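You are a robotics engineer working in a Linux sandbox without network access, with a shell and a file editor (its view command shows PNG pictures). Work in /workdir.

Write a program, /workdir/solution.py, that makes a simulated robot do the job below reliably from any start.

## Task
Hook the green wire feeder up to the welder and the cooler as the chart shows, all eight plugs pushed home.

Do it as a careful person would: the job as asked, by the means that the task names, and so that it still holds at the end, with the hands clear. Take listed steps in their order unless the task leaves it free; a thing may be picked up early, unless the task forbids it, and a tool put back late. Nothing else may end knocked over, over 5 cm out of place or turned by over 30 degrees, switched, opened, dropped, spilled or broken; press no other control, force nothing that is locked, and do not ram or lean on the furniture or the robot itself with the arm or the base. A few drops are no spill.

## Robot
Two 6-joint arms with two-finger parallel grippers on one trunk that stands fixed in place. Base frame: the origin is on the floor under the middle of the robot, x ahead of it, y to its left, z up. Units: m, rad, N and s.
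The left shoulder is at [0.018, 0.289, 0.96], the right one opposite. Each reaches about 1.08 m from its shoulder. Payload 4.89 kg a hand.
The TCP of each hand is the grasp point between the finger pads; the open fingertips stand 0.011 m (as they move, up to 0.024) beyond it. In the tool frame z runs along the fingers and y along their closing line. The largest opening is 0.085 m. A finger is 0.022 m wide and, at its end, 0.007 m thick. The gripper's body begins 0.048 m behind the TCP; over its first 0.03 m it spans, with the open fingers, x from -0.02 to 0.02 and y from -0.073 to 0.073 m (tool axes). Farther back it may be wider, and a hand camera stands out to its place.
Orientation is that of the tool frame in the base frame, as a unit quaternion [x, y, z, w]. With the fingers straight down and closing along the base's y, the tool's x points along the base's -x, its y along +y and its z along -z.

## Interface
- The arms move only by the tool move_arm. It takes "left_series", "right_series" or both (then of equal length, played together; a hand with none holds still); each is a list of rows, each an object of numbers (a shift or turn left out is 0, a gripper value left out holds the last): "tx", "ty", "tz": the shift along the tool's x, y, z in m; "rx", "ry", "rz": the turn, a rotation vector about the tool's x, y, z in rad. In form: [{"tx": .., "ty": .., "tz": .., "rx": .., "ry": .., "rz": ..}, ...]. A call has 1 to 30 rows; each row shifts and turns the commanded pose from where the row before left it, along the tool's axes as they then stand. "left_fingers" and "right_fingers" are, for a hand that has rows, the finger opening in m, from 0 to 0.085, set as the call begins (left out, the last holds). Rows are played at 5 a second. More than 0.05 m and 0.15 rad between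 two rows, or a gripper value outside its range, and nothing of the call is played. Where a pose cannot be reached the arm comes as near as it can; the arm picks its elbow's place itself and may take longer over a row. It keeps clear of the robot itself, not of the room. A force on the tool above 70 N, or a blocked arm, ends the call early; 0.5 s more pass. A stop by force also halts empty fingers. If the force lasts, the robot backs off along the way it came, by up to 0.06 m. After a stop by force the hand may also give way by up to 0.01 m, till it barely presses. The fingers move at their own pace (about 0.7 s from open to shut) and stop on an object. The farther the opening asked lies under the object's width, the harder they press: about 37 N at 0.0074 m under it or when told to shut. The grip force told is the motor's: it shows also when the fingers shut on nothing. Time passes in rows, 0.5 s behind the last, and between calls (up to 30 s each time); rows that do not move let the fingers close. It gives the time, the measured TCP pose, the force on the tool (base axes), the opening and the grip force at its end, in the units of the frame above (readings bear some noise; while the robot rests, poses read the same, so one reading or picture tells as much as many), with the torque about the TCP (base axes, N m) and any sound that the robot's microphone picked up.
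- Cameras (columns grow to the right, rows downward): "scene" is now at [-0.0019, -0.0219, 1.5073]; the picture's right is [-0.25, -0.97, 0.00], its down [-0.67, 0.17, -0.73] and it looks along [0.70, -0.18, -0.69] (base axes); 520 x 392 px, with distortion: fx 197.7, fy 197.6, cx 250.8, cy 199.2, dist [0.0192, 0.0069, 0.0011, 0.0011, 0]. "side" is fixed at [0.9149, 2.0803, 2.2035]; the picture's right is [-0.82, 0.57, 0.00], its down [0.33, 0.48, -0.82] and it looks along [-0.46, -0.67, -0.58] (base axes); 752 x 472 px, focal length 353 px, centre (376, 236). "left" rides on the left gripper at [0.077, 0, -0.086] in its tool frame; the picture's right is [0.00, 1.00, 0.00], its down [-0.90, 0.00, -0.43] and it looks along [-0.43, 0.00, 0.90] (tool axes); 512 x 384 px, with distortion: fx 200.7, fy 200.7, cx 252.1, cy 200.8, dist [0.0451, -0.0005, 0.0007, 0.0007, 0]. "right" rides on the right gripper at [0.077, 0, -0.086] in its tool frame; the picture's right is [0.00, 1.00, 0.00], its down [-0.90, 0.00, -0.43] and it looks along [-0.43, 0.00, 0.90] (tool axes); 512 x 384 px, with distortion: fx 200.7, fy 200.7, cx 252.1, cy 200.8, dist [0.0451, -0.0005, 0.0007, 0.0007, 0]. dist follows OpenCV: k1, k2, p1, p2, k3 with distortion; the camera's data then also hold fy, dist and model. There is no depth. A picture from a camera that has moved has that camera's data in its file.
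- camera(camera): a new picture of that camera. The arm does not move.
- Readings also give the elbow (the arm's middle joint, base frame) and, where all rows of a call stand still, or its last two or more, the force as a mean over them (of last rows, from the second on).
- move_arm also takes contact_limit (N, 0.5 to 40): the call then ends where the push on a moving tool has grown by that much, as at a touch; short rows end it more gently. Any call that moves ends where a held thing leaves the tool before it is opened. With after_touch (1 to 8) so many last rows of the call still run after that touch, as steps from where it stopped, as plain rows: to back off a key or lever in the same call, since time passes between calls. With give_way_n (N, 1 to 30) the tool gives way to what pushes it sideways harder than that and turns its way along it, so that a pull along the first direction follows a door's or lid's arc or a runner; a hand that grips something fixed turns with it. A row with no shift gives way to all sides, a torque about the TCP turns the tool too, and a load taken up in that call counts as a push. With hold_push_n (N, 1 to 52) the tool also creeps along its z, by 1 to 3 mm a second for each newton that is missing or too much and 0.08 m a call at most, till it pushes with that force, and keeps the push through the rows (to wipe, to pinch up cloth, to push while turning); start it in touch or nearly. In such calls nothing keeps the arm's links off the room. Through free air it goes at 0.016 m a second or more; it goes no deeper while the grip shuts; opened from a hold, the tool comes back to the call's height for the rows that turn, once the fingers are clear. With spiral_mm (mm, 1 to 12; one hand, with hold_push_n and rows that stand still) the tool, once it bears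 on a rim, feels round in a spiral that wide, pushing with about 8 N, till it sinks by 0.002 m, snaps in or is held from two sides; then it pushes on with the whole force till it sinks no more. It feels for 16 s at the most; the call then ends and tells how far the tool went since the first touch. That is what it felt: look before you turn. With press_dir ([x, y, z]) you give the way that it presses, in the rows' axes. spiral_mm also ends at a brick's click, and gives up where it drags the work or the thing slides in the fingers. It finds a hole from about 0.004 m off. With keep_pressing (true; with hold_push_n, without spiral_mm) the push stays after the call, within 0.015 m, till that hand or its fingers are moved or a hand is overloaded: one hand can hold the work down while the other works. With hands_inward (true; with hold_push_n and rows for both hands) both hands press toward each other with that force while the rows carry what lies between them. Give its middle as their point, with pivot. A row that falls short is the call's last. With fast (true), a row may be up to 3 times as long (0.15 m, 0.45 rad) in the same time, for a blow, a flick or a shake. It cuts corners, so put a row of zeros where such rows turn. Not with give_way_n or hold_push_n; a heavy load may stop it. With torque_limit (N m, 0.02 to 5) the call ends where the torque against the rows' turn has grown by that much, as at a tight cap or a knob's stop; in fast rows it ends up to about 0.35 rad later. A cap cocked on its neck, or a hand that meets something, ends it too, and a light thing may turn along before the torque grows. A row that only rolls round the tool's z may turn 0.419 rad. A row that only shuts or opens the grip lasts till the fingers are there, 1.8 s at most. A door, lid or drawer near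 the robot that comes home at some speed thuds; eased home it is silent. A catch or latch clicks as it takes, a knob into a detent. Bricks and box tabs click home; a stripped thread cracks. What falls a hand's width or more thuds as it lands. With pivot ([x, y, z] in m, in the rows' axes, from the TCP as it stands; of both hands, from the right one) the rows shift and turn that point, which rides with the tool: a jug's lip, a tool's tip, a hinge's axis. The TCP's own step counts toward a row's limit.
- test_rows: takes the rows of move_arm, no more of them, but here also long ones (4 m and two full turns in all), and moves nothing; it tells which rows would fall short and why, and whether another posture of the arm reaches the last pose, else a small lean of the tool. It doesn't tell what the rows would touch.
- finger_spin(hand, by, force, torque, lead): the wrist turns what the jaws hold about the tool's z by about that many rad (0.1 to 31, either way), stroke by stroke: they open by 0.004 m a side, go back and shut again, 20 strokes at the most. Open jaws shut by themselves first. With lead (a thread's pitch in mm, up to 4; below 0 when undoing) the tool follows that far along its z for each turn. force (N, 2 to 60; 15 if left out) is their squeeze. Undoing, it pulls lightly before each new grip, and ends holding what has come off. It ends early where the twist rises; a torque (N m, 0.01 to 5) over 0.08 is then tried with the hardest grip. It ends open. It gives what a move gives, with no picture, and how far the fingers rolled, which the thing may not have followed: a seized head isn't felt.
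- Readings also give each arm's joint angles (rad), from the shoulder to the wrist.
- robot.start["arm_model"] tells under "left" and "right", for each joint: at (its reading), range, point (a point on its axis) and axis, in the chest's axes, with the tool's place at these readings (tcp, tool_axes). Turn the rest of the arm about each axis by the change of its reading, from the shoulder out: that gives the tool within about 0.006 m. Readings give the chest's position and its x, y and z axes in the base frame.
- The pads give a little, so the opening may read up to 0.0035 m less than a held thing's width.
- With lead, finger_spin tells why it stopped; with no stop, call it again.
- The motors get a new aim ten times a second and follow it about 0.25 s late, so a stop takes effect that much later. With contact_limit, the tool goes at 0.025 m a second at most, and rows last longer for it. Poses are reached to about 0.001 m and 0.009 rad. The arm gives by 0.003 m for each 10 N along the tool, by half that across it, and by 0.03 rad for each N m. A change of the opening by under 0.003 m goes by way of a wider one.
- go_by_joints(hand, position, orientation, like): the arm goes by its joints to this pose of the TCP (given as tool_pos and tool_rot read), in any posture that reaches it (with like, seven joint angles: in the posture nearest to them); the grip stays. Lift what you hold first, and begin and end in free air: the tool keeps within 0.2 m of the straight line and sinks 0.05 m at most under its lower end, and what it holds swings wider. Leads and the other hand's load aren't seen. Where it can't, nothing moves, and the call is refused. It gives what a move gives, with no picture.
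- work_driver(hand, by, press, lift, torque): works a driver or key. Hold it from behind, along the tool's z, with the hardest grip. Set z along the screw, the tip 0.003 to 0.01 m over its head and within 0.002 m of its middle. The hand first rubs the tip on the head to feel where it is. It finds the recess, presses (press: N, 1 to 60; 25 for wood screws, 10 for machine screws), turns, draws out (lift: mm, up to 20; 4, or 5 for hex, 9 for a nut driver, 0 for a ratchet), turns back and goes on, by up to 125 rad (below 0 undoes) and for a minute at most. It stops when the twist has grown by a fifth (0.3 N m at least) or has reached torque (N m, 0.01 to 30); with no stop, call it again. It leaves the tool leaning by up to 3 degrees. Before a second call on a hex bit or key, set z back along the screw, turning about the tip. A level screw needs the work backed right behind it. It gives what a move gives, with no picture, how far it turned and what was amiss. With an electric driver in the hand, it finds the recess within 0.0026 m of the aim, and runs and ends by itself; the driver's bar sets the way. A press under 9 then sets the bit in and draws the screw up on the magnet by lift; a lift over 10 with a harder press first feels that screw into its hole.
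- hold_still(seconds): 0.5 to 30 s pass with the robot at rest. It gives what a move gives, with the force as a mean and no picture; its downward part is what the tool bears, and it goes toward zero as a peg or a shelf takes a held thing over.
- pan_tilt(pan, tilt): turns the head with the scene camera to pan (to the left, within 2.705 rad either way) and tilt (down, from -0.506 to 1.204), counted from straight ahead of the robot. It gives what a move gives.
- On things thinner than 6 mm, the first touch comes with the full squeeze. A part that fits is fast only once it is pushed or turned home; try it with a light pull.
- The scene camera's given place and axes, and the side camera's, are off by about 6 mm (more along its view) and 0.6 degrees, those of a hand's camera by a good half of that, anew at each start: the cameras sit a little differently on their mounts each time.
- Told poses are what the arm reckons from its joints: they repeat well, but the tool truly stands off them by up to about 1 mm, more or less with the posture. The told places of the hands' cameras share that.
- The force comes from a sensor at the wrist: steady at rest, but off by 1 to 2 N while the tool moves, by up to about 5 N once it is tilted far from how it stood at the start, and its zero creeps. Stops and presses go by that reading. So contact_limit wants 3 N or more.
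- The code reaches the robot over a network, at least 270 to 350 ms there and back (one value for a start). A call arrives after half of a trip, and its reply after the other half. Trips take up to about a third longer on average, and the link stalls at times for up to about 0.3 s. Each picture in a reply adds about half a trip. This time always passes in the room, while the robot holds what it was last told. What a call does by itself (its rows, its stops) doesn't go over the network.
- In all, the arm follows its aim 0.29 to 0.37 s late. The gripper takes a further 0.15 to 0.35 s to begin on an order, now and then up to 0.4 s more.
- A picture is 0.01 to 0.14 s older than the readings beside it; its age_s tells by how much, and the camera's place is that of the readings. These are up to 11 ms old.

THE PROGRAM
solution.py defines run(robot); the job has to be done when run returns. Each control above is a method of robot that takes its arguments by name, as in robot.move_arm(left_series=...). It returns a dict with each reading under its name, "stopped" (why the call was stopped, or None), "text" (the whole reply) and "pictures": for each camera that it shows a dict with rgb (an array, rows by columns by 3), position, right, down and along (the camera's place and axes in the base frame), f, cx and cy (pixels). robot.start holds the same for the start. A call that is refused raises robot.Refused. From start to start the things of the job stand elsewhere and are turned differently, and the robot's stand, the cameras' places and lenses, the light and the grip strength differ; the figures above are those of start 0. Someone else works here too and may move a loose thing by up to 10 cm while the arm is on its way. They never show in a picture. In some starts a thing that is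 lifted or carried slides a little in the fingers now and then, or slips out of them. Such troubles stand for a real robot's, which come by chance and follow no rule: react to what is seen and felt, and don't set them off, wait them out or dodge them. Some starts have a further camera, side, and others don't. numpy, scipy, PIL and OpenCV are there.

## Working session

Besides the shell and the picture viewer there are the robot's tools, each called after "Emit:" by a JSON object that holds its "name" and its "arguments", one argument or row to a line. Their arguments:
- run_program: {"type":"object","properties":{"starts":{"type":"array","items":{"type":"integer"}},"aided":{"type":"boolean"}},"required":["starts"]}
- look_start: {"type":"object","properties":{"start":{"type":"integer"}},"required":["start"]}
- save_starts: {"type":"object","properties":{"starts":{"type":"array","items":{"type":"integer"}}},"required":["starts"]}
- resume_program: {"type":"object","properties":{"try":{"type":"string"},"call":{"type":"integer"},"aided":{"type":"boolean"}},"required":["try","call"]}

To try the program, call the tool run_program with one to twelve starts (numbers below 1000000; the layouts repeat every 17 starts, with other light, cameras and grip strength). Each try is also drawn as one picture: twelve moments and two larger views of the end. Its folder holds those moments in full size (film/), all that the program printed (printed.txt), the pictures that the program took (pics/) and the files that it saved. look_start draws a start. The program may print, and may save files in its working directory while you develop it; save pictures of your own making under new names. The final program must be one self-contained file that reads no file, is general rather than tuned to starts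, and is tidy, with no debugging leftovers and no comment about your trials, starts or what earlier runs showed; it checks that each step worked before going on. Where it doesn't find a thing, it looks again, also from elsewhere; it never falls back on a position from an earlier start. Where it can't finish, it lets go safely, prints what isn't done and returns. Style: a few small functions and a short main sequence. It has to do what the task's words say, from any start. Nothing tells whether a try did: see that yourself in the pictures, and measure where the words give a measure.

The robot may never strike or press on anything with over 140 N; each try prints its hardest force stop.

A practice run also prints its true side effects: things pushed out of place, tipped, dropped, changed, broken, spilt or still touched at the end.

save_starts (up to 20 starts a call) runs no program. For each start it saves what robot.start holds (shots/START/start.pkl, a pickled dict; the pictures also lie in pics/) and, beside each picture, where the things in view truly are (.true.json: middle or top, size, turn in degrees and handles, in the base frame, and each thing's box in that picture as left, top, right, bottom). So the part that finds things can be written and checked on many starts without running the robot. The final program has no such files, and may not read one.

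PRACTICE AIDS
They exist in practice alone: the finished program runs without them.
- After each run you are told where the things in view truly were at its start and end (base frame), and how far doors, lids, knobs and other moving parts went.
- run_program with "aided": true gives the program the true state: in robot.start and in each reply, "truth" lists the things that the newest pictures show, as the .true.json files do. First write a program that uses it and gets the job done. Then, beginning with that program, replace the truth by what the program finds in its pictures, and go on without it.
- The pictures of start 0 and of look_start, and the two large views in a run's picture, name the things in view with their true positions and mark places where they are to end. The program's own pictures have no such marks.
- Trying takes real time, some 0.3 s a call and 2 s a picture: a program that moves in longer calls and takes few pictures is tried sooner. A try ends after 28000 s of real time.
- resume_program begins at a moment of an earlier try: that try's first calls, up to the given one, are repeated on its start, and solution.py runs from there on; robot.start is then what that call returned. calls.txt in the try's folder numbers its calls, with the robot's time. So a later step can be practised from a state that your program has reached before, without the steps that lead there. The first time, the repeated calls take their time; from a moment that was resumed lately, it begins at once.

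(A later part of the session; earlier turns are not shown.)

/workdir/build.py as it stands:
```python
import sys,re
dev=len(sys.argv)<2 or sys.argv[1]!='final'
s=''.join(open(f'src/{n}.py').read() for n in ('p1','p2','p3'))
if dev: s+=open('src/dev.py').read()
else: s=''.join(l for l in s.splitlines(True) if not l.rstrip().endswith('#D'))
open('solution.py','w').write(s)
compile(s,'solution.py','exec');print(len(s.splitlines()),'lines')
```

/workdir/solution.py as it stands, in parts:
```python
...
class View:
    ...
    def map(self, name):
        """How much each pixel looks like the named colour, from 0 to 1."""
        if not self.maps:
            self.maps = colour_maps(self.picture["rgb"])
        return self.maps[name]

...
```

```bash
cd /workdir && cat src/p1.py
```

```text
"""Hook the wire feeder up to the cooler and the welder.

The chart asks for four leads: RETURN to RETURN (red hose), FLOW to FLOW (blue hose),
CONTROL to CONTROL (yellow lead) and POWER to the welder's + (black lead).
Lengths are in m, angles in rad, forces in N, places in the base frame.
"""
import re
from collections import Counter, namedtuple
from dataclasses import dataclass, replace
from functools import lru_cache
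from itertools import product

import cv2
import numpy as np
from scipy.ndimage import gaussian_filter1d, map_coordinates
from scipy.optimize import least_squares
from scipy.spatial.transform import Rotation

UP = np.array([0.0, 0.0, 1.0])

# ---------------------------------------------------------------- the shape of things

# The hand camera's place and axes (right, down, along) in the tool frame.
CAMERA_AT = np.array([0.077, 0.0, -0.086])
CAMERA_AXES = np.array([[0, 1, 0], [-0.9026, 0, -0.4305], [-0.4305, 0, 0.9026]])
# Edges of one half of the open gripper (palm, knuckle, pad) in the tool frame.
GRIPPER_EDGES = np.array([
    [[0.01020, 0.00240, -0.05090], [0.01010, 0.00760, -0.04940]],
    [[0.01010, 0.00910, -0.04930], [0.01010, 0.01510, -0.04940]],
    [[0.00830, 0.01730, -0.05140], [0.00800, 0.01990, -0.05250]],
    [[0.01630, 0.02470, -0.05560], [0.01640, 0.03210, -0.04700]],
    [[-0.01060, 0.04270, -0.02510], [-0.01060, 0.04270, 0.00410]],
    [[-0.00490, 0.04270, 0.01000], [0.00520, 0.04270, 0.01000]],
    [[0.01100, 0.04420, 0.00370], [0.01120, 0.04420, -0.02480]]])

# A plug is measured from its shoulder, which meets the panel when it is home.
# Each lead runs from the feeder to a machine; the short inner loop of a pair comes first.
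Lead = namedtuple("Lead", "machine radius pin loop")
LEADS = {"blue": Lead("cooler", 0.0085, 0.015, 0.11), "red": Lead("cooler", 0.0085, 0.015, 0.19),
         "black": Lead("welder", 0.0123, 0.016, 0.11), "yellow": Lead("welder", 0.0095, 0.011, 0.19)}
PAIRS = (("blue", "red"), ("black", "yellow"))
COLLAR, MIDDLE, BODY, BOOT = 0.010, 0.028, 0.044, 0.061

# Each machine's sockets from left to right, their spacing and its half width.
Machine = namedtuple("Machine", "rings spacing half_width")
MACHINES = {"cooler": Machine(("red", "blue"), 0.066, 0.08),
            "feeder": Machine(("blue", "red", "yellow", "black"), 0.068, 0.145),
            "welder": Machine(("black", "yellow", "black"), 0.066, 0.105)}
RING_RADIUS, SOCKET_HEIGHT = 0.0186, 0.062

# The bench's colour in a neutral light, and by how many pixels each colour's map spreads past an edge.
BENCH_GREY = np.array([145.0, 134.0, 122.0])
BLOOM = {"blue": -0.25, "red": 0.35, "black": 0.0, "yellow": 1.1}


def unit(v):
    return v / np.linalg.norm(v, axis=-1, keepdims=True)


def heading(yaw, pitch=0.0):
    return np.array([np.cos(yaw) * np.cos(pitch), np.sin(yaw) * np.cos(pitch), np.sin(pitch)])


def grid(*axes):
    return np.stack(np.meshgrid(*axes, indexing="ij"), -1)


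# ---------------------------------------------------------------- pictures

class View:
    """A hand camera's picture, with its pose corrected by the error of its mount."""

    def __init__(self, picture, error=np.zeros(6), fingers_open=True):
        told = np.array([picture["right"], picture["down"], picture["along"]])
        self.position = np.array(picture["position"]) + error[:3] @ told
        self.axes = Rotation.from_rotvec(error[3:]).as_matrix() @ told
        self.picture, self.fingers_open = picture, fingers_open
        self.maps = {}

    def project(self, points):
        p = self.picture
        local = (points - self.position) @ self.axes.T
        depth = np.maximum(local[..., 2], 1e-3)
        x, y = local[..., 0] / depth, local[..., 1] / depth
        k1, k2, p1, p2, _ = p["dist"]
        r2 = np.minimum(x * x + y * y, 9.0)
        gain = 1 + r2 * (k1 + r2 * k2)
        return np.stack([p["f"] * (x * gain + 2 * p1 * x * y + p2 * (r2 + 2 * x * x)) + p["cx"],
                         p["fy"] * (y * gain + p1 * (r2 + 2 * y * y) + 2 * p2 * x * y) + p["cy"]], -1)

    def map(self, name):
        """How much each pixel looks like the named colour, from 0 to 1."""
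        if not self.maps:
            self.maps = colour_maps(self.picture["rgb"])
        return self.maps[name]

    def at_pixels(self, name, pixels):
        """Values of a map at pixels; NaN outside the picture and where the gripper may be."""
        image = self.map(name)
        values = map_coordinates(image, [pixels[..., 1], pixels[..., 0]], order=1, cval=np.nan)
        if name != "shade":
            u, v = (pixels[..., 0] - self.picture["cx"]), pixels[..., 1] - self.picture["cy"]
            between = (abs(u) < 58) & (v < 140) & self.fingers_open
            tips = 25 if self.fingers_open else 17
            values[(v > tips + np.maximum(0.45 * (abs(u) - 130), 0)) & ~between] = np.nan
        return values

    def at(self, name, points):
        return self.at_pixels(name, self.project(points))


def colour_maps(rgb):
    """Maps of the colours that matter, after the grey of the bench has been brought to BENCH_GREY."""
    pixels = rgb[::3, ::3].reshape(-1, 3).astype(np.float32) + 1
    plain = pixels[np.ptp(pixels, axis=1) < 0.36 * pixels.max(1)]
    level = np.median(plain[plain[:, 1] >= plain[:, 1].mean(), 1])
    rgb = (rgb * BENCH_GREY / (level * np.median(plain / plain[:, 1:2], 0))).astype(np.float32)
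    r, g, b = np.moveaxis(rgb, -1, 0)
    top, low, bench = rgb.max(-1), rgb.min(-1), BENCH_GREY.max()

    def ramp(value, zero, one):
        return np.clip((value - zero) / (one - zero), 0, 1)

    warm = (np.minimum(r, 1.25 * g) - b) / (top + 15)
    grey = ramp((top - low) / (top + 15), 0.35, 0.2)
    return {"red": ramp((r - 1.3 * np.maximum(g, b)) / (top + 15), 0.0, 0.42),
            "blue": ramp((b - r) / (top + 15), 0.12, 0.52) * ramp(b - g, 0, 10),
            "yellow": ramp(warm, 0.2, 0.62),
            "brass": ramp(warm, 0.15, 0.38),
            "black": ramp(top / bench, 0.55, 0.36) * grey,
            "panel": ramp(top / bench, 0.65, 0.33) * grey,
            "bright": top / 100,
            "dark": -2 * top / bench,
            "shade": (r + g + b) / -250}


def seen_mean(values):
    """Mean over the first axis of what was in sight; 0 where nothing was."""
    values = np.asarray(values)
    return np.nansum(values, 0) / np.maximum(np.isfinite(values).sum(0), 1)


def line_samples(view, lines):
    """Pixels and outward normals of an outline, given as polylines with the inside on their right."""
    pixels = view.project(lines)
    along = unit(pixels[:, 1:] - pixels[:, :-1]).reshape(-1, 2)
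    middles = (pixels[:, 1:] + pixels[:, :-1]).reshape(-1, 2) / 2
    return middles, np.c_[along[:, 1], -along[:, 0]]


def nearest_edges(view, name, pixels, normals, reach):
    """The sharpest fall of a map along each normal within reach: its pixel, a weight and if it was in sight."""
    steps = np.arange(-reach - 1, reach + 1.01, 0.25)
    profile = view.at_pixels(name, pixels[:, None] + steps[:, None] * normals[:, None])
    fall = -4 * gaussian_filter1d(np.nan_to_num(profile), 2.5, axis=1, order=1)
    rows, best = np.arange(len(fall)), fall[:, 4:-4].argmax(1) + 4
    before, peak, after = (fall[rows, best + k] for k in (-1, 0, 1))
    bend = np.minimum(before - 2 * peak + after, -1e-9)
    offset = steps[best] + 0.25 * np.clip(0.5 * (before - after) / bend, -1, 1)
    seen = np.isfinite(profile).all(1)
    return pixels + offset[:, None] * normals, np.clip(peak / 0.1 - 0.3, 0, 1) * seen, seen


def fit_outline(views, name, outline, guess, spread, reaches):
    """Fit outline(view, parameters) to the edges of a map; gives the parameters and the share that fits."""
    def samples(view, parameters):
        return line_samples(*outline(view, parameters))

    def misses(parameters, edges):
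        return np.concatenate([((samples(view, parameters)[0] - found) * normals).sum(1)
                               for view, (normals, found, *_) in zip(views, edges)])

    guess = best = np.array(guess, float)
    for reach in reaches:
        edges = []
        for view in views:
            pixels, normals = samples(view, best)
            edges.append((normals, *nearest_edges(view, name, pixels, normals, reach)))
        weights, seen = (np.concatenate([edge[k] for edge in edges]) for k in (2, 3))

        def cost(parameters):
            miss = misses(parameters, edges) / (0.25 * reach)
            return np.r_[2 * weights * np.sign(miss) * np.sqrt(np.log1p(miss ** 2)), (parameters - guess) / spread]

        best = least_squares(cost, best, x_scale=spread, max_nfev=30).x
    return best, np.sum((abs(misses(best, edges)) < 1) & (weights > 0.3)) / max(seen.sum(), 0.6 * len(seen))


def mount_error(pictures):
    """How the hand camera sits off its told place, from the outline of the open gripper; None if unclear.

    The brightest of each pixel over several pictures leaves the dark gripper on a light ground.
    """
    mount = dict(pictures[0], position=CAMERA_AT, **dict(zip(("right", "down", "along"), CAMERA_AXES)),
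                 rgb=np.max([picture["rgb"] for picture in pictures], 0))
    view = View(mount)
    ends = np.concatenate([GRIPPER_EDGES, GRIPPER_EDGES[:, ::-1] * [1, -1, 1]])
    lines = np.linspace(ends[:, 0], ends[:, 1], 9, axis=1)
    shifts = grid(*[np.arange(-0.012, 0.0121, 0.001)] * 3).reshape(-1, 3)
    pixels = view.project(lines[:, 1::2].reshape(-1, 3) - (shifts @ CAMERA_AXES)[:, None])
    normals = line_samples(view, lines)[1][1::2]
    fall = view.at_pixels("shade", pixels - 2 * normals) - view.at_pixels("shade", pixels + 2 * normals)
    shift = shifts[np.clip(np.nan_to_num(fall), 0, 0.5).sum(1).argmax()]
    error, share = fit_outline([view], "shade", lambda _, e: (View(mount, e), lines), np.r_[shift, 0, 0, 0],
                               np.array([0.004] * 6), (3, 2, 1.5, 1))
    return error if share > 0.6 else None


# ---------------------------------------------------------------- machines

@dataclass
class Panel:
    """A machine's front: the middle of its row of sockets and the way that plugs go in."""
    name: str
    middle: np.ndarray
    yaw: float

    @property
    def inward(self):
        return heading(self.yaw)

    @property
    def leftward(self):
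        return heading(self.yaw + np.pi / 2)

    @property
    def sockets(self):
        machine = MACHINES[self.name]
        places = np.arange(len(machine.rings))[::-1] - (len(machine.rings) - 1) / 2
        return self.middle + machine.spacing * places[:, None] * self.leftward

    def socket(self, colour):
        """The socket for a lead; of the welder's two power sockets the left one, +."""
        return self.sockets[MACHINES[self.name].rings.index(colour)]


def circle(radius, count, leftward=np.array([0.0, 1.0, 0.0])):
    angles = np.linspace(0, 2 * np.pi, count + 1)[:, None]
    return radius * (np.cos(angles) * leftward + np.sin(angles) * UP)


def ring_scores(views, colour, places):
    """How much a socket of this colour seems to stand at each place."""
    def around(view, name, radius):
        return view.at(name, places[..., None, :] + circle(radius, 8)[:-1]).mean(-1)

    name, on, off = ("brass", 0.007, 0.016) if colour == "black" else (colour, 0.016, 0.005)
    return seen_mean([around(view, name, on) - around(view, name, off)
                      - 1.5 * np.maximum(0.7 - around(view, "panel", 0.025), 0) for view in views])


def fit_panel(views, panel):
    """The panel's pose, refined on the rims of its sockets; None if they are not there."""
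    def outline(view, pose):
        moved = Panel(panel.name, pose[:3], pose[3])
        return view, moved.sockets[:, None] + circle(RING_RADIUS, 20, moved.leftward)

    near = sorted(views, key=lambda view: abs(view.position[1] - panel.middle[1]))[:3]
    pose, share = fit_outline(near, "bright", outline, [*panel.middle, panel.yaw],
                              np.array([0.02, 0.02, 0.02, 0.2]), (4, 3, 2, 1.5))
    log("  fit", panel, share) #D
    return Panel(panel.name, pose[:3], pose[3]) if share > 0.4 else None


def find_panels(views):
    """Search the space in front of the robot for each machine's row of coloured sockets."""
    step = 0.004
    places = grid(np.arange(0.78, 1.04, step), np.arange(-0.75, 0.4, step), np.arange(0.77, 0.84, 0.01))
    scores = {colour: ring_scores(views, colour, places) for colour in LEADS}
    panels = {}
    for name, machine in MACHINES.items():
        found = []
        for yaw in np.arange(-0.48, 0.5, 0.06):
            shifts = np.rint(Panel(name, np.zeros(3), yaw).sockets[:, :2] / step).astype(int)
            rings = [np.roll(scores[colour], -shift, (0, 1)) for colour, shift in zip(machine.rings, shifts)]
            score = np.min(rings, 0) + np.mean(rings, 0)
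            found.append((score.max(), yaw, places.reshape(-1, 3)[score.argmax()]))
        score, yaw, middle = max(found, key=lambda f: f[0])
        panel = fit_panel(views, Panel(name, middle, yaw)) if score > 0.5 else None
        if panel:
            panels[name] = panel
    return panels


def socket_offset(view, seat):
    """How far to the side of a seat its socket shows above the held plug; None if no socket is there."""
    side = heading(seat.yaw + np.pi / 2)
    shifts = grid(np.arange(-0.008, 0.0081, 0.00025), np.arange(-0.005, 0.0051, 0.0005)).reshape(-1, 2)
    radii = np.arange(0.002, 0.021, 0.0005)[:, None]
    angles = np.arcsin(np.minimum(0.008 / radii, 1)) * np.linspace(-1, 1, 11)
    arcs = np.stack([radii * np.sin(angles), radii * np.cos(angles)], -1)
    shades = view.at("shade", seat.shoulder + (shifts[:, None, None] + arcs) @ [side, UP])
    unround = np.nan_to_num(shades.var(-1).mean(-1) / (shades.var((-1, -2)) + 1e-9), nan=1.0)
    log(f"  aim {shifts[unround.argmin()] * 1e3} {unround.min():.2f}") #D
    return shifts[unround.argmin(), 0] * side if unround.min() < 0.25 else None


def depth_in(panel, points, margin=0.0):
    """How far points lie behind a machine's front; -1 for those beside the machine."""
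    offset = points - panel.middle
    beside = abs(offset @ panel.leftward) > MACHINES[panel.name].half_width + margin
    return np.where(beside, -1.0, offset @ panel.inward)


# ---------------------------------------------------------------- plugs

@dataclass
class Plug:
    colour: str
    shoulder: np.ndarray
    yaw: float
    pitch: float = 0.0

    @property
    def axis(self):
        return heading(self.yaw, self.pitch)

    @property
    def middle(self):
        return self.behind(MIDDLE)

    def behind(self, distance):
        return self.shoulder - distance * self.axis

    def surface(self):
        """Points on the plug's body and boot."""
        back = np.arange(0.0, BOOT + 0.02, 0.003)[:, None, None]
        radius = np.where(back < BODY + 0.005, LEADS[self.colour].radius, 0.005)
        return (self.behind(back) + radius * circle(1.0, 8, heading(self.yaw + np.pi / 2))[1:]).reshape(-1, 3)


def plug_outline(view, plug):
    """A plug's two flanks, their tapers and the front end of its colour, as the view sees them."""
    sight, axis = view.position - plug.middle, plug.axis
    radius = LEADS[plug.colour].radius + BLOOM[plug.colour] * np.linalg.norm(sight) / view.picture["f"]
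    side = unit(np.cross(axis, sight))
    facing = np.cross(side, axis)
    back = np.r_[0.049, 0.047, np.linspace(BODY, COLLAR + 0.002, 5)][:, None]
    flank, width = plug.shoulder - back * axis, radius * np.r_[0.77, 0.87, [1] * 5][:, None]
    if plug.colour == "black":
        front, rim = plug.shoulder, radius - 0.001
        facing = -facing if sight @ axis > 0 else facing
    else:
        front, rim = plug.shoulder - COLLAR * axis, radius
    angles = np.linspace(0.6, np.pi - 0.6, 7)[:, None]
    arc = front + rim * (np.sin(angles) * facing - np.cos(angles) * side)
    return np.array([flank - width * side, arc, (flank + width * side)[::-1]])


def fit_plug(views, plug, level=False):
    """The plug's pose, refined on its outline, and the share of that which fits. Level keeps height and pitch."""
    def moved(pose):
        return Plug(plug.colour, pose[:3] + MIDDLE * heading(*pose[3:]), *pose[3:])

    name = "dark" if plug.colour == "black" else plug.colour
    spread = np.array([0.008, 0.008, 1e-5, 0.2, 1e-4] if level else [0.008, 0.008, 0.004, 0.2, 0.08])
    pose, share = fit_outline(views, name, lambda view, pose: (view, plug_outline(view, moved(pose))),
                              [*plug.middle, plug.yaw, plug.pitch], spread, (4, 3, 2, 1.5))
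    return moved(pose), share


@lru_cache
def plug_kernels(colour, step, turns):
    """For each heading, a filter that answers to a plug's shape seen from above and one for its cable."""
    offsets, radius = grid(*[np.arange(-25, 26) * step] * 2), LEADS[colour].radius
    end = MIDDLE if colour == "black" else MIDDLE - COLLAR

    def strip(yaw, back, front, inner, outer):
        along, across = offsets @ heading(yaw)[:2], abs(offsets @ heading(yaw + np.pi / 2)[:2])
        inside = np.minimum(np.minimum(along - back, front - along), np.minimum(across - inner, outer - across))
        kernel = np.clip(inside / step + 0.5, 0, 1)
        return (kernel / kernel.sum()).astype(np.float32)

    return [(strip(yaw, -0.016, end - 0.001, 0.5 * radius, radius)
             - 0.6 * strip(yaw, -0.016, end, radius + 0.004, radius + 0.009)
             - 0.6 * strip(yaw, end + 0.003, end + 0.012, 0.4 * radius, radius + 0.001)
             - 0.4 * strip(yaw, -0.036, -0.026, 0.8 * radius, radius + 0.003),
             strip(yaw, -0.05, -0.024, -1, 0.003)) for yaw in np.arange(turns) * 2 * np.pi / turns]


def plug_candidates(views, colour, height, panels, margin):
    """Places and headings, best first, where the bench seen from above shows a plug-shaped patch."""
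    step, turns = 0.002, 36
    middle = np.mean([view.position[1] for view in views])
    places = grid(np.arange(0.52, 1.0, step), np.arange(middle - 0.33, middle + 0.33, step), [height])[:, :, 0]
    on_bench = np.all([depth_in(panel, places, 0.02) < -margin for panel in panels.values()], 0)
    on_bench &= places[..., 0] < max(panel.middle[0] for panel in panels.values())
    image = (seen_mean([view.at(colour, places) for view in views]) * on_bench).astype(np.float32)
    scores = [cv2.filter2D(image, -1, shape) - 0.6 * np.maximum(0.6 - cv2.filter2D(image, -1, cable), 0)
              for shape, cable in plug_kernels(colour, step, turns)]
    score, yaws = np.max(scores, 0), np.argmax(scores, 0) * 2 * np.pi / turns
    for _ in range(4):
        best = np.unravel_index(score.argmax(), score.shape)
        if score[best] > 0.45:
            yaw = (yaws[best] + np.pi) % (2 * np.pi) - np.pi
            yield Plug(colour, places[best] + MIDDLE * heading(yaw), yaw)
        score[np.linalg.norm(places - places[best], axis=-1) < 0.04] = 0


def least_share(views, plug):
    """How well a plug's outline has to fit. Black patches abound, so black needs more, above all with no pin."""
    if plug.colour != "black":
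        return 0.5
    pin = seen_mean([view.at("brass", plug.behind(np.array([[-0.008], [-0.011]]))) for view in views])
    return 0.64 if pin.max() > 0.2 else 0.84


def find_plugs(views, colour, bench, panels, seated):
    """A lead's plugs other than the seated ones, on the bench or hanging just above it, from left to right."""
    plugs = list(seated)
    for lift in (0.0, 0.015, 0.03):
        if len(plugs) == 2:
            break
        margin = 0.004 + lift * (colour == "black")
        for guess in plug_candidates(views, colour, bench + LEADS[colour].radius + lift, panels, margin):
            if len(plugs) < 2 and all(np.linalg.norm(guess.middle - p.middle) > 0.05 for p in plugs):
                plug, share = fit_plug(views, guess)
                if share > 0.3: log(f"   cand lift {lift} share {share:.2f}", plug) #D
                if share > least_share(views, plug):
                    plugs.append(plug)
    return sorted(plugs[len(seated):], key=lambda plug: -plug.middle[1])


def lead_pieces(views, plug, bench):
    """Pieces of the lead behind a plug, traced step by step; each is given as a plug whose middle lies there."""
    pieces, point, yaw = [], plug.behind(BOOT), plug.yaw
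    for _ in range(8):
        ways = grid(yaw + np.linspace(-0.5, 0.5, 11), np.linspace(-0.45, 0.45, 7)).reshape(-1, 2)
        steps = point - 0.018 * heading(*ways.T).T
        around = steps[:, None] + circle(0.003, 6, heading(yaw + np.pi / 2))[1:]
        scores = seen_mean([view.at(plug.colour, around).mean(-1) for view in views])
        best = np.argmax(scores - 0.1 * abs(ways - [yaw, 0]).sum(1) - (steps[:, 2] < bench + 0.003))
        if scores[best] < 0.6:
            break
        point, yaw = steps[best], ways[best, 0]
        pieces.append(Plug(plug.colour, point + MIDDLE * heading(yaw), yaw))
    return pieces


def lies_under(view, plugs, upper):
    """Whether another lead lies across the one with these two plugs: it then cuts its colour in two."""
    own = view.map(plugs[0].colour) > 0.4
    other = cv2.dilate(np.uint8(view.map(upper) > 0.4), np.ones((3, 3))) > 0
    pixels = view.project(np.array([plug.behind(BODY) for plug in plugs]))

    def joined(mask):
        first, last = map_coordinates(cv2.connectedComponents(np.uint8(mask))[1], pixels.T[::-1], order=0)
        return first == last != 0

    log("  joined", joined(own | other), joined(own & ~other)) #D
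    return joined(own | other) and not joined(own & ~other)
```

```bash
cd /workdir && cat src/p2.py
```

```text
# ---------------------------------------------------------------- the arms

OPEN, STILL = 0.085, [{"tx": 0.0}]
PARKING = {"left": (0.45, 0.35, 1.15), "right": (0.45, -0.38, 1.15)}
STIFFNESS = 3600


def tool_rotation(yaw, tilt):
    """Fingers down and leaning forward by tilt, closing across the heading yaw."""
    return Rotation.from_euler("ZY", [yaw, np.pi - tilt])


class Arm:
    """One arm, moved to poses in the base frame."""

    def __init__(self, robot, hand):
        self.robot, self.hand, self.reply = robot, hand, robot.start
        self.mount, self.latched = np.zeros(6), False

    def reading(self, name):
        return np.array(self.reply[f"{self.hand}_{name}"])

    @property
    def position(self):
        return self.reading("tool_pos")

    @property
    def rotation(self):
        return Rotation.from_quat(self.reading("tool_rot"))

    def play(self, rows, fingers=None, **options):
        if fingers is not None:
            options[f"{self.hand}_fingers"] = float(fingers)
        self.reply = self.robot.move_arm(**{f"{self.hand}_series": rows}, **options)
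        for sound in re.findall(r"\b(snap|pop)\b", self.reply["text"]):
            self.latched = sound == "snap"
        dev_call(self, options) #D

    def rows_to(self, position, rotation, step):
        shift, turn = position - self.position, (self.rotation.inv() * rotation).as_rotvec()
        count = min(int(max(np.linalg.norm(shift) / step, np.linalg.norm(turn) / max(3 * step, 0.05))) + 1, 29)
        frames = self.rotation * Rotation.from_rotvec(np.arange(count)[:, None] * turn / count)
        return [dict(zip(("tx", "ty", "tz", "rx", "ry", "rz"), map(float, [*part, *turn / count])))
                for part in frames.inv().apply(shift / count)]

    def move(self, position, rotation=None, step=0.04, rest=1, **options):
        """Go straight to a pose and rest there for some rows; tells whether the tool got there."""
        rotation = self.rotation if rotation is None else rotation
        self.play(self.rows_to(position, rotation, step) + rest * STILL, **options)
        return np.linalg.norm(self.position - position) < 0.004 and (self.rotation.inv() * rotation).magnitude() < 0.05

    def shift(self, offset, **options):
        return self.move(self.position + offset, **options)

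    def set_fingers(self, opening):
        self.play(4 * STILL, fingers=opening)

    def view(self):
        picture = self.robot.camera(camera=self.hand)["pictures"][self.hand]
        return View(picture, self.mount, self.reading("finger_gap") > OPEN - 0.003)

    def view_from(self, place, tilt):
        rotation = tool_rotation(0.0, tilt)
        self.move(np.array(place) - rotation.apply(CAMERA_AT), rotation, fingers=OPEN)
        return self.view()

    def park(self):
        if self.position[2] < 1.0:
            self.move(self.position + [-0.08, 0.0, 0.1])
        self.move(np.array(PARKING[self.hand]), tool_rotation(0.0, 0.0))
```

```bash
cd /workdir && cat src/p3.py
```

```text
class Shop:
    """The two arms and what they have seen and done so far."""

    def __init__(self, robot):
        self.arms = {hand: Arm(robot, hand) for hand in PARKING}
        self.busy = None
        self.panels, self.loose, self.home = {}, {}, set()
        self.misses, self.failed_grips = Counter(), Counter()

    @property
    def bench(self):
        return np.median([panel.middle[2] for panel in self.panels.values()]) - SOCKET_HEIGHT

    @property
    def front(self):
        return min(panel.sockets[:, 0].min() for panel in self.panels.values())

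    def arm_for(self, side):
        """The arm that works at this y; the other one is parked first."""
        if self.busy is None or (side < -0.08 if self.busy.hand == "left" else side > 0.05):
            if self.busy:
                self.busy.park()
            self.busy = self.arms["left" if side > -0.02 else "right"]
        return self.busy

    def open_ends(self, colour):
        return [machine for machine in ("feeder", LEADS[colour].machine) if (colour, machine) not in self.home]

    def seat(self, colour, machine):
        """A plug as it sits when it is home."""
        panel = self.panels[machine]
        return Plug(colour, np.r_[panel.socket(colour)[:2], self.bench + SOCKET_HEIGHT], panel.yaw)

    def nearest_end(self, plug):
        return min(self.open_ends(plug.colour),
                   key=lambda machine: abs(self.seat(plug.colour, machine).middle[1] - plug.middle[1]))

    def other_plugs(self, plug):
        return [p for plugs in self.loose.values() for p in plugs if np.linalg.norm(p.middle - plug.middle) > 0.015]

    def loop(self, colour):
        """The curve along which a lead hangs when both of its plugs are home."""
        first, last = (self.seat(colour, machine) for machine in ("feeder", LEADS[colour].machine))
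        far = BOOT + LEADS[colour].loop
        knots = np.array([first.behind(BOOT), first.behind(far), last.behind(far), last.behind(BOOT)])
        t = np.linspace(0, 1, 60)[:, None]
        curve = np.hstack([(1 - t) ** 3, 3 * t * (1 - t) ** 2, 3 * t ** 2 * (1 - t), t ** 3]) @ knots
        return np.vstack([first.shoulder, curve, last.shoulder])


# ---------------------------------------------------------------- looking

def survey(shop):
    """Find how the hand cameras sit and where the machines stand; tells whether all three were found."""
    for shift in (0.0, 0.05, -0.05):
        views = []
        for sides in np.array([[0.15, -0.03], [-0.42, -0.23]]) + shift:
            arm = shop.arm_for(sides[0])
            pictures = [arm.robot.start["pictures"][arm.hand], arm.view_from([0.60, sides[0], 0.96], -0.35).picture]
            pictures += [arm.view_from([0.58 - abs(shift), side, 1.0], 0.64).picture for side in sides]
            error = mount_error(pictures)
            log(arm.hand, "mount", None if error is None else error * 1e3) #D
            arm.mount = arm.mount if error is None else error
            views += [View(picture, arm.mount) for picture in pictures[2:]]
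        shop.panels.update(find_panels(views))
        log(shop.panels) #D
        if len(shop.panels) == len(MACHINES):
            return True
    return False


def look(shop, colour):
    """Two views of the bench where a lead belongs, from other places after each miss; notes the loose plugs."""
    sides = [shop.seat(colour, end).middle[1] for end in shop.open_ends(colour)]
    side = 0.7 * sides[0] + 0.3 * sides[-1]
    arm = shop.arm_for(side)
    ahead, aside = ((0.0, 0.0), (-0.03, 0.04), (0.03, -0.04), (-0.07, -0.08), (0.0, 0.1))[shop.misses[colour] % 5]
    places = np.array([[-0.245, 0.07, 0.26], [-0.205, -0.07, 0.26]]) + [shop.front + ahead, side + aside, shop.bench]
    views = [arm.view_from(place, 0.26) for place in sorted(places, key=lambda p: abs(p[1] - arm.position[1]))]
    for name in LEADS:
        seated = [shop.seat(*end) for end in shop.home if end[0] == name]
        shop.loose[name] = find_plugs(views, name, shop.bench, shop.panels, seated)
    return views


def upper_first(shop, inner, outer):
    """The order for a pair of leads: the inner one first, unless the outer one lies across it."""
    if len(shop.open_ends(inner)) == 2:
        look(shop, inner)
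        plugs = shop.loose[inner]
        if len(plugs) == 2:
            place = (plugs[0].middle + plugs[1].middle) / 2 + [-0.13, 0.0, 0.26]
            if lies_under(shop.busy.view_from(place, 0.0), plugs, outer):
                log("NOTE outer first") #D
                return outer, inner
    return inner, outer


def check_seats(shop, pair):
    """Look the finished ends of a pair of leads over, and reopen those where no plug shows."""
    side = shop.loop(pair[0])[:, 1].mean()
    views = [shop.arm_for(side).view_from([shop.front - 0.28, side + aside, shop.bench + 0.26], 0.64)
             for aside in (-0.06, 0.06)]
    for colour, machine in [end for end in shop.home if end[0] in pair]:
        seat = shop.seat(colour, machine)
        if colour == "black":
            covered = [view.at("panel", seat.shoulder + circle(0.007, 8)).mean() for view in views]
        else:
            covered = [view.at(colour, seat.behind(np.array([[0.02], [0.03], [0.04]]))).mean() for view in views]
        log("  check", colour, machine, np.array(covered)) #D
        if np.fmax(*covered) < 0.35:
            log("NOTE reopened", colour, machine) #D
            shop.home.remove((colour, machine))


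def obstacles(shop, views, plug):
    """Points on whatever lies or hangs around a plug, and how little each of them gives way."""
    frame = Rotation.from_euler("z", plug.yaw)
    local = grid(np.arange(-0.09, 0.03, 0.003), np.arange(-0.072, 0.073, 0.003), np.arange(0.004, 0.085, 0.003))
    points = frame.apply(local.reshape(-1, 3)) + [*plug.middle[:2], shop.bench]
    offsets = frame.inv().apply(points - plug.middle)
    itself = (abs(offsets[:, 1]) < LEADS[plug.colour].radius + 0.004) & (offsets[:, 2] < 0.035)
    depth = np.max([depth_in(panel, points, 0.03) for panel in shop.panels.values()], 0)
    on_dark = depth > -0.005 - 1.3 * (points[:, 2] - shop.bench)
    soft = [other.surface() for other in shop.other_plugs(plug) if other.colour == "black"]
    for colour in LEADS:
        values = np.array([view.at(colour, points) for view in views])
        unsure = itself & (colour == plug.colour) | on_dark & (colour == "black")
        soft.append(points[(np.sum(values > 0.6, 0) >= 2) & ~np.any(values < 0.6, 0) & ~unsure])
    if not shop.open_ends("black"):
        soft += [shop.loop("black") + offset for offset in 0.005 * np.r_[np.eye(3), -np.eye(3)]]
    hard = [np.empty((0, 3))] + [shop.seat(*end).surface() for end in shop.home]
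    return np.vstack(soft), np.vstack(hard)


# ---------------------------------------------------------------- gripping

FINGER_LENGTH, FINGER_HALF_WIDTH, WRIST = 0.024, 0.011, 0.24
WALL, RUN_UP, PUSH = 0.46, 0.012, 28


@dataclass
class Grip:
    """A way to take a plug: the tool's pose and opening, and how the plug then sits in the fingers."""
    position: np.ndarray
    rotation: Rotation
    opening: float
    lean: float
    reach: float
    depth: float

    def pose(self, plug):
        """The tool's pose that holds the plug like this one."""
        rotation = tool_rotation(plug.yaw, self.lean + plug.pitch)
        return plug.behind(self.reach) - rotation.apply(self.depth * UP), rotation

    @property
    def bite(self):
        """The length along which the pads hold the plug's body."""
        half = FINGER_HALF_WIDTH / np.cos(self.lean)
        return min((FINGER_LENGTH - self.depth) / np.sin(self.lean), half) + min(BODY - self.reach, half)

    def backed_off(self, distance):
        return self.position - self.rotation.apply(distance * UP), self.rotation

    def section(self, rise):
        """Half thickness and half width of the gripper so far behind its fingertips."""
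        finger = self.opening / 2 + np.array([0.007, 0.012, 0.022, 0.035])
        return (np.interp(rise, [0.035, 0.04, 0.095, 0.1], [FINGER_HALF_WIDTH, 0.02, 0.02, 0.04]),
                np.interp(rise, [0, 0.02, 0.04, 0.05, 0.085, 0.1, 0.11], [*finger, 0.068, 0.068, 0.04]))

    def overlap(self, points):
        """How deep points lie in the gripper's way, and whether they would end up at or between the pads."""
        x, y, z = self.rotation.inv().apply(points - self.position).T
        thickness, width = self.section(FINGER_LENGTH - z)
        depth = np.min([thickness - abs(x), width - abs(y), FINGER_LENGTH - z], 0)
        return np.clip(depth + 0.002, 0, 0.004), abs(y) < self.opening / 2 + 0.008

    def corners(self):
        """Points along the middle and the two edges of the side that faces the machines."""
        rise = np.array([0, 0.04, 0.05, 0.085, 0.095, 0.11, 0.14, 0.17, 0.2])
        thickness, width = self.section(rise)
        rounded = np.where(rise > 0.1, 0.71, 1.0)
        middle = np.c_[-thickness, 0 * width, FINGER_LENGTH - rise]
        edge = np.c_[-thickness * rounded, width * rounded, FINGER_LENGTH - rise]
        return self.position + self.rotation.apply(np.vstack([middle, edge, edge * [1, -1, 1]]))


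def make_grip(plug, bench, tilt=0.42, along=0.0, twist=0.0, left=0.01, right=0.01):
    """The grip at a tilt, so far ahead of the plug's middle, with this room on either side of it."""
    rotation, lean = tool_rotation(plug.yaw + twist, tilt), tilt - plug.pitch
    point = plug.middle + along * plug.axis
    lowest = FINGER_LENGTH * np.cos(tilt) + FINGER_HALF_WIDTH * abs(np.sin(tilt)) + 0.002
    depth = max((bench + lowest - point[2]) / np.cos(tilt), 0.013)
    return Grip(point + rotation.apply([0, (left - right) / 2, -depth]), rotation,
                2 * LEADS[plug.colour].radius + left + right, lean, MIDDLE - along, depth)


def clearance(shop, grip):
    return -max(depth_in(panel, grip.corners(), 0.01).max() for panel in shop.panels.values())


def grip_risk(shop, grip, goal, soft, hard):
    """How much a grip would run into leads, plugs that are home, the wall or, here or at the goal, a machine."""
    depth, pinched = grip.overlap(soft)
    position, rotation = grip.pose(goal)
    return (25 * np.sum(depth * np.where(pinched, 1.0, 0.1)) + 100 * grip.overlap(hard)[0].sum()
            + 200 * max(0, shop.panels["feeder"].middle[1] - WALL - grip.backed_off(WRIST)[0][1])
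            + 1000 * max(0, 0.005 - clearance(shop, grip))
            + 300 * max(0, -0.005 - clearance(shop, replace(grip, position=position, rotation=rotation))))


def best_grip(shop, views, plug, goal):
    """Of the grips near the plain one, that with the least risk; None if each would meet a machine."""
    soft, hard = obstacles(shop, views, plug)
    choices = []
    for lean, along, twist, left, right in product((0.42, 0.34, 0.52, 0.62, 0.72), (0.0, 0.006, -0.008, -0.014),
                                                   (0.0, 0.22, -0.22), *[(0.01, 0.004, 0.0015)] * 2):
        grip = make_grip(plug, shop.bench, lean + plug.pitch, along, twist, left, right)
        if left + right > (0.012 if twist else 0.007) and grip.bite > 0.007 and clearance(shop, grip) > -0.005:
            fuss = (3 * abs(lean - 0.42) + 3 * abs(twist) + 50 * (abs(along) + 0.02 - left - right)
                    + 200 * max(0, 0.013 - grip.bite))
            choices.append((grip_risk(shop, grip, goal, soft, hard) + fuss, grip))
            choices[-1] += ((lean, along, twist, left, right), fuss) #D
    if choices: c = min(choices, key=lambda choice: choice[0]); log(f"  grip {c[2]} risk {c[0] - c[3]:.1f} soft {len(soft)}") #D
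    else: log("NOTE nogrip") #D
    return min(choices, key=lambda choice: choice[0])[1] if choices else None


def close_fit(shop, views, plug):
    """The plug's pose by the last, close view, and the share of its outline that fits there.

    A plug that rolls between two views seems to hover, so that is believed only of a good fit or after a miss.
    """
    plug, share = fit_plug(views, plug)
    lift = plug.middle[2] - shop.bench - LEADS[plug.colour].radius
    hovers = lift > 0.004 or abs(plug.pitch) > 0.14
    log(f"  lift {lift * 1e3:.1f} {hovers}") #D
    if not (hovers and (share > 0.85 or shop.misses[plug.colour] % 2)):
        sight = plug.middle - views[-1].position
        plug = Plug(plug.colour, plug.middle - sight * lift / sight[2] + MIDDLE * heading(plug.yaw), plug.yaw)
    return fit_plug(views[-1:], plug, level=True)


def holds(arm, colour):
    return abs(arm.reading("finger_gap") + 0.0003 - 2 * LEADS[colour].radius) < 0.003


def let_go(arm, opening):
    arm.set_fingers(opening)
    arm.shift(arm.rotation.apply(-0.03 * UP) + (0.865 - min(arm.position[2], 0.84)) * UP, step=0.02)


def take(arm, grip, least, most):
    """Go down to a grip and shut the fingers; gives the grip as reached if they then hold something that wide."""
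    arm.move(*grip.backed_off(0.07), fingers=grip.opening)
    arm.move(grip.position, grip.rotation, step=0.005, contact_limit=7)
    short = (grip.position - arm.position) @ grip.rotation.apply(UP)
    log(f"  short {short * 1e3:.1f} depth {grip.depth * 1e3:.1f}") #D
    if short < 0.003 or grip.depth + short < FINGER_LENGTH:
        arm.set_fingers(0.0)
        log("  gap", arm.reading("finger_gap"), arm.reading("gripper_force")) #D
        if least < arm.reading("finger_gap") < most:
            return replace(grip, depth=grip.depth + short)
        arm.set_fingers(grip.opening)
    arm.move(*grip.backed_off(0.09), step=0.02)
    return None


def drag_out(shop, arm, views, plug):
    """Draw a plug that cannot be gripped into the open, by the freest piece of its lead."""
    choices = []
    for index, piece in enumerate(lead_pieces(views, plug, shop.bench)):
        around, floor = obstacles(shop, views, piece), max(shop.bench, piece.middle[2] - 0.009)
        grips = [make_grip(piece, floor, tilt, left=0.004, right=0.004) for tilt in (0.1, 0.35, 0.6)]
        choices += [(grip_risk(shop, grip, piece, *around) + 0.2 * index + grip.lean, grip) for grip in grips]
    risk, grip = min(choices, key=lambda choice: choice[0], default=(np.inf, None))
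    log(f"NOTE drag n{len(choices) // 3} r{risk:.1f}", grip and grip.position) #D
    if risk < 10 and take(arm, grip, 0.002, 0.016):
        aside = np.clip(shop.seat(plug.colour, shop.nearest_end(plug)).middle[1] - plug.middle[1], -0.05, 0.05)
        arm.shift(0.03 * UP, step=0.01)
        arm.shift(np.array([-0.05, aside, 0.0]), step=0.005, contact_limit=5)
        arm.shift(-0.025 * UP, step=0.005, contact_limit=5)
        let_go(arm, grip.opening)


def pick(shop, arm, views, plug, goal):
    """Look at a plug from close by and take it; gives the grip and the plug as it lay, or None."""
    grip, width = best_grip(shop, views, plug, goal), 2 * LEADS[plug.colour].radius
    if grip and arm.move(*grip.backed_off(0.09), fingers=grip.opening):
        views = views + [arm.view()]
        plug, share = close_fit(shop, views, plug)
        if share < 0.35:
            log("NOTE lost") #D
            return None
        grip = best_grip(shop, views, plug, goal)
        log(f"  refit 1.00 {share:.2f}", plug) #D
        grip = grip and take(arm, grip, width - 0.0033, width + 0.0027)
        if grip:
            return grip, plug
    shop.failed_grips[plug.colour] += 1
    if shop.failed_grips[plug.colour] % 2 == 0:
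        drag_out(shop, arm, views, plug)
    return None


def carry(arm, grip, plug, goal, height):
    """Lift the plug to a height, take it over its goal and tell whether it is still in the fingers."""
    start = np.r_[plug.shoulder[:2] - 0.025 * heading(plug.yaw)[:2], height]
    for shoulder, yaw in ((start, plug.yaw), (np.r_[goal.shoulder[:2], height], goal.yaw)):
        if not (arm.move(*grip.pose(Plug(plug.colour, shoulder, yaw)), step=0.015) and holds(arm, plug.colour)):
            return False
    return True


def lay_down(arm, grip, goal):
    if holds(arm, goal.colour):
        position, rotation = grip.pose(goal)
        arm.move(np.r_[position[:2], max(arm.position[2], position[2])], rotation, step=0.015)
        arm.move(position + 0.001 * UP, rotation, step=0.005, contact_limit=6)
    let_go(arm, grip.opening)


# ---------------------------------------------------------------- the job

def push(arm, position, inward):
    """Push the held plug toward its seat, and rock it if it sticks part of the way in; tells whether it snapped."""
    arm.latched = False
    arm.move(position + (0.004 + PUSH / STIFFNESS) * inward, step=0.0012, contact_limit=PUSH)
    log("  press", 28, arm.latched, (arm.position - position) * 1e3, arm.reading("contact_force")) #D
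    for rise in (0.0, -0.005, -0.005, 0.01, 0.006):
        if not arm.latched and abs((arm.position - position) @ inward) < 0.01:
            arm.shift(rise * UP, step=0.001, rest=5, hold_push_n=PUSH + 4,
                      press_dir=arm.rotation.inv().apply(inward).tolist())
            log("  press", f"R{rise * 1e3:.0f}", arm.latched, (arm.position - position) * 1e3, arm.reading("contact_force")) #D
    arm.shift(inward * (arm.reading("contact_force") @ inward) / STIFFNESS)
    return arm.latched


def holds_fast(arm, inward):
    """Try the plug with a light pull."""
    seat = arm.position
    arm.shift(-0.002 * inward)
    gave = (seat - arm.position) @ inward
    log(f"  pull {arm.reading('contact_force') @ inward:.1f} gave {gave * 1e3:.1f}") #D
    arm.shift(0.002 * inward)
    return arm.latched and gave < 0.0014


def push_home(arm, grip, seat):
    """From above its socket, aim the held plug and bring it home; tells whether it is."""
    inward = seat.axis
    position, rotation = grip.pose(seat)
    run_up = (LEADS[seat.colour].pin + RUN_UP) * inward
    in_front = arm.move(position - run_up - 0.006 * UP, rotation, step=0.008)
    offset = socket_offset(arm.view(), seat) if in_front else None
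    if offset is None:
        return False
    for rise in (0.0005, 0.0035, -0.003):
        aim = position + offset + rise * UP
        arm.move(aim - run_up + 0.004 * inward, rotation, step=0.004)
        if push(arm, aim, inward) and holds_fast(arm, inward):
            return True
        slid = (arm.position - aim) @ inward > 0.005
        arm.shift(inward * ((aim - run_up - arm.position) @ inward), step=0.003)
        if slid or not holds(arm, seat.colour):
            break
    return False


def plug_in(shop, views, plug, machine):
    """Take a plug and put it in its socket, or else back on the bench; tells whether it is home."""
    seat = shop.seat(plug.colour, machine)
    arm = shop.arm_for((plug.middle[1] + seat.middle[1]) / 2)
    taken = pick(shop, arm, views, plug, seat)
    if taken:
        grip, plug = taken
        before = replace(seat, shoulder=seat.behind(LEADS[plug.colour].pin + RUN_UP))
        if carry(arm, grip, plug, before, seat.shoulder[2] + 0.025) and push_home(arm, grip, seat):
            shop.home.add((plug.colour, machine))
            let_go(arm, grip.opening + 0.008)
            return True
        lay_down(arm, grip, plug)
    return False


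def under_loop(shop, colour, plug):
    """How far a plug's grip lies inside the loop of a lead (negative: outside)."""
    outline = (1000 * shop.loop(colour)[:, :2]).astype(np.float32)
    return cv2.pointPolygonTest(outline, tuple(1000 * plug.behind(MIDDLE + 0.015)[:2]), True) / 1000


def in_the_way(shop, colour, covered):
    """Another lead's plug that would end up under this lead's loop, or that has hindered a grip."""
    own = shop.loose[colour]
    for plug in (plug for other, plugs in shop.loose.items() if other != colour for plug in plugs):
        crowds = shop.misses[colour] % 2 and any(np.linalg.norm(plug.middle - p.middle) < 0.05 for p in own)
        if crowds or len(own) == 2 and plug.colour != covered and under_loop(shop, colour, plug) > -0.036:
            return plug
    return None


def move_aside(shop, views, plug):
    """Lay a plug on the nearest free place in front of its own socket; tells whether it was moved."""
    machine = shop.nearest_end(plug)
    seat = shop.seat(plug.colour, machine)
    outward = shop.panels[machine].leftward * np.sign(seat.middle[1] - shop.loop(plug.colour)[:, 1].mean())
    down = (LEADS[plug.colour].radius - SOCKET_HEIGHT) * UP
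    places = [replace(seat, shoulder=seat.behind(back) + out * outward + down)
              for back in np.arange(0.05, 0.18, 0.02) for out in (0.0, 0.025, 0.05)]
    free = [place for place in places
            if all(np.linalg.norm(place.middle - p.middle) > 0.045 for p in shop.other_plugs(plug))]
    goal = min(free, key=lambda place: np.linalg.norm(place.middle - plug.middle), default=plug)
    log("  in the way", plug, "goal", goal) #D
    if np.linalg.norm(goal.middle - plug.middle) < 0.015:
        return False
    arm = shop.arm_for((plug.middle[1] + goal.middle[1]) / 2)
    taken = pick(shop, arm, views, plug, goal)
    if taken:
        carry(arm, *taken, goal, shop.bench + 0.045)
        lay_down(arm, taken[0], goal)
    return True


def next_end(shop, colour, partner):
    """The plug to take next and its machine. Of two, the feeder's, unless that one is awkward or has failed."""
    plugs = shop.loose[colour]
    if len(plugs) == 1:
        return plugs[0], shop.nearest_end(plugs[0])
    ends = sorted(shop.open_ends(colour), key=lambda machine: -shop.seat(colour, machine).middle[1])
    choices = sorted(zip(plugs, ends), key=lambda choice: choice[1] != "feeder")
    if (colour, partner) in PAIRS and not shop.open_ends(partner):
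        choices.sort(key=lambda choice: -min(under_loop(shop, partner, choice[0]), 0.04))
    elif (colour, partner) in PAIRS and len(shop.loose[partner]) == 2:
        left, right = (plug.middle[1] for plug in shop.loose[partner])
        choices.sort(key=lambda choice: right < choice[0].middle[1] < left)
    return choices[shop.misses[colour] // 2 % 2]


def connect(shop, colour, partner):
    """Work on a lead until both of its plugs are home, or put it off after a few misses."""
    covered = partner if (partner, colour) in PAIRS else None
    limit, moves = shop.misses[colour] + 3, 0
    while shop.open_ends(colour) and shop.misses[colour] < limit:
        log("JOB", colour, shop.open_ends(colour), shop.misses[colour], shop.busy.reply["clock"]) #D
        views = look(shop, colour)
        other = in_the_way(shop, colour, covered)
        if other and moves < 3 and move_aside(shop, views, other):
            moves += 1
        elif not (shop.loose[colour] and plug_in(shop, views, *next_end(shop, colour, partner))):
            shop.misses[colour] += 1


def hook_up(shop):
    """Go over the leads in rounds. At first the later lead of a pair waits, as it would cover the other's plugs."""
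    for patient in (True, True, False, False):
        for pair in PAIRS:
            first, second = upper_first(shop, *pair)
            connect(shop, first, second)
            if not (patient and shop.open_ends(first)):
                connect(shop, second, first)
        for pair in PAIRS[::-1]:
            check_seats(shop, pair)
        if not any(map(shop.open_ends, LEADS)):
            return


def run(robot):
    dev_start(robot) #D
    shop = Shop(robot)
    try:
        if survey(shop):
            hook_up(shop)
    except robot.Refused as refusal:
        print("A move was refused:", refusal)
        let_go(shop.busy, 0.04)
    shop.busy.park()
    undone = [f"{colour} plug at the {machine}" for colour in LEADS for machine in shop.open_ends(colour)]
    print("Not done: " + ", ".join(undone) if undone else "All eight plugs are home.")
```

```bash
cd /workdir && python - <<'E'
p='src/p3.py';s=open(p).read()
s=s.replace("hovers = lift > 0.004 or abs(plug.pitch) > 0.14\n","hovers = lift > 0.004 or (abs(plug.pitch) > 0.14 and lift > 0.0015)\n")
open(p,'w').write(s)
E
python build.py final && grep -n "log(\|dev_\|#D\|truth\|open(" solution.py; python - <<'E'
import ast,re
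s=open('/workdir/solution.py').read();t=ast.parse(s)
names=[]
for n in ast.walk(t):
    if isinstance(n,(ast.FunctionDef,ast.ClassDef)): names.append(n.name)
    if isinstance(n,ast.Name) and isinstance(n.ctx,ast.Store): names.append(n.id)
    if isinstance(n,ast.alias): names.append(n.asname or n.name)
for n in sorted(set(names)):
    if len(re.findall(r'\b'+re.escape(n)+r'\b',s))<2: print('once',n)
# unused locals / args per function
for f in ast.walk(t):
    if isinstance(f,ast.FunctionDef):
        st={n.id for n in ast.walk(f) if isinstance(n,ast.Name) and isinstance(n.ctx,ast.Store)}|{a.arg for a in f.args.args}
        ld={n.id for n in ast.walk(f) if isinstance(n,ast.Name) and isinstance(n.ctx,ast.Load)}
        u=st-ld-{'_','self'}
        if u: print(f.name,u)
print('max line',max(map(len,s.splitlines())))
print('longest functions',sorted([(f.end_lineno-f.lineno+1,f.name) for f in ast.walk(t) if isinstance(f,ast.FunctionDef)])[-6:])
E
```

```text
979 lines
max line 119
longest functions [(18, 'mount_error'), (18, 'obstacles'), (19, 'move_aside'), (19, 'push_home'), (23, 'colour_maps'), (23, 'fit_outline')]
```

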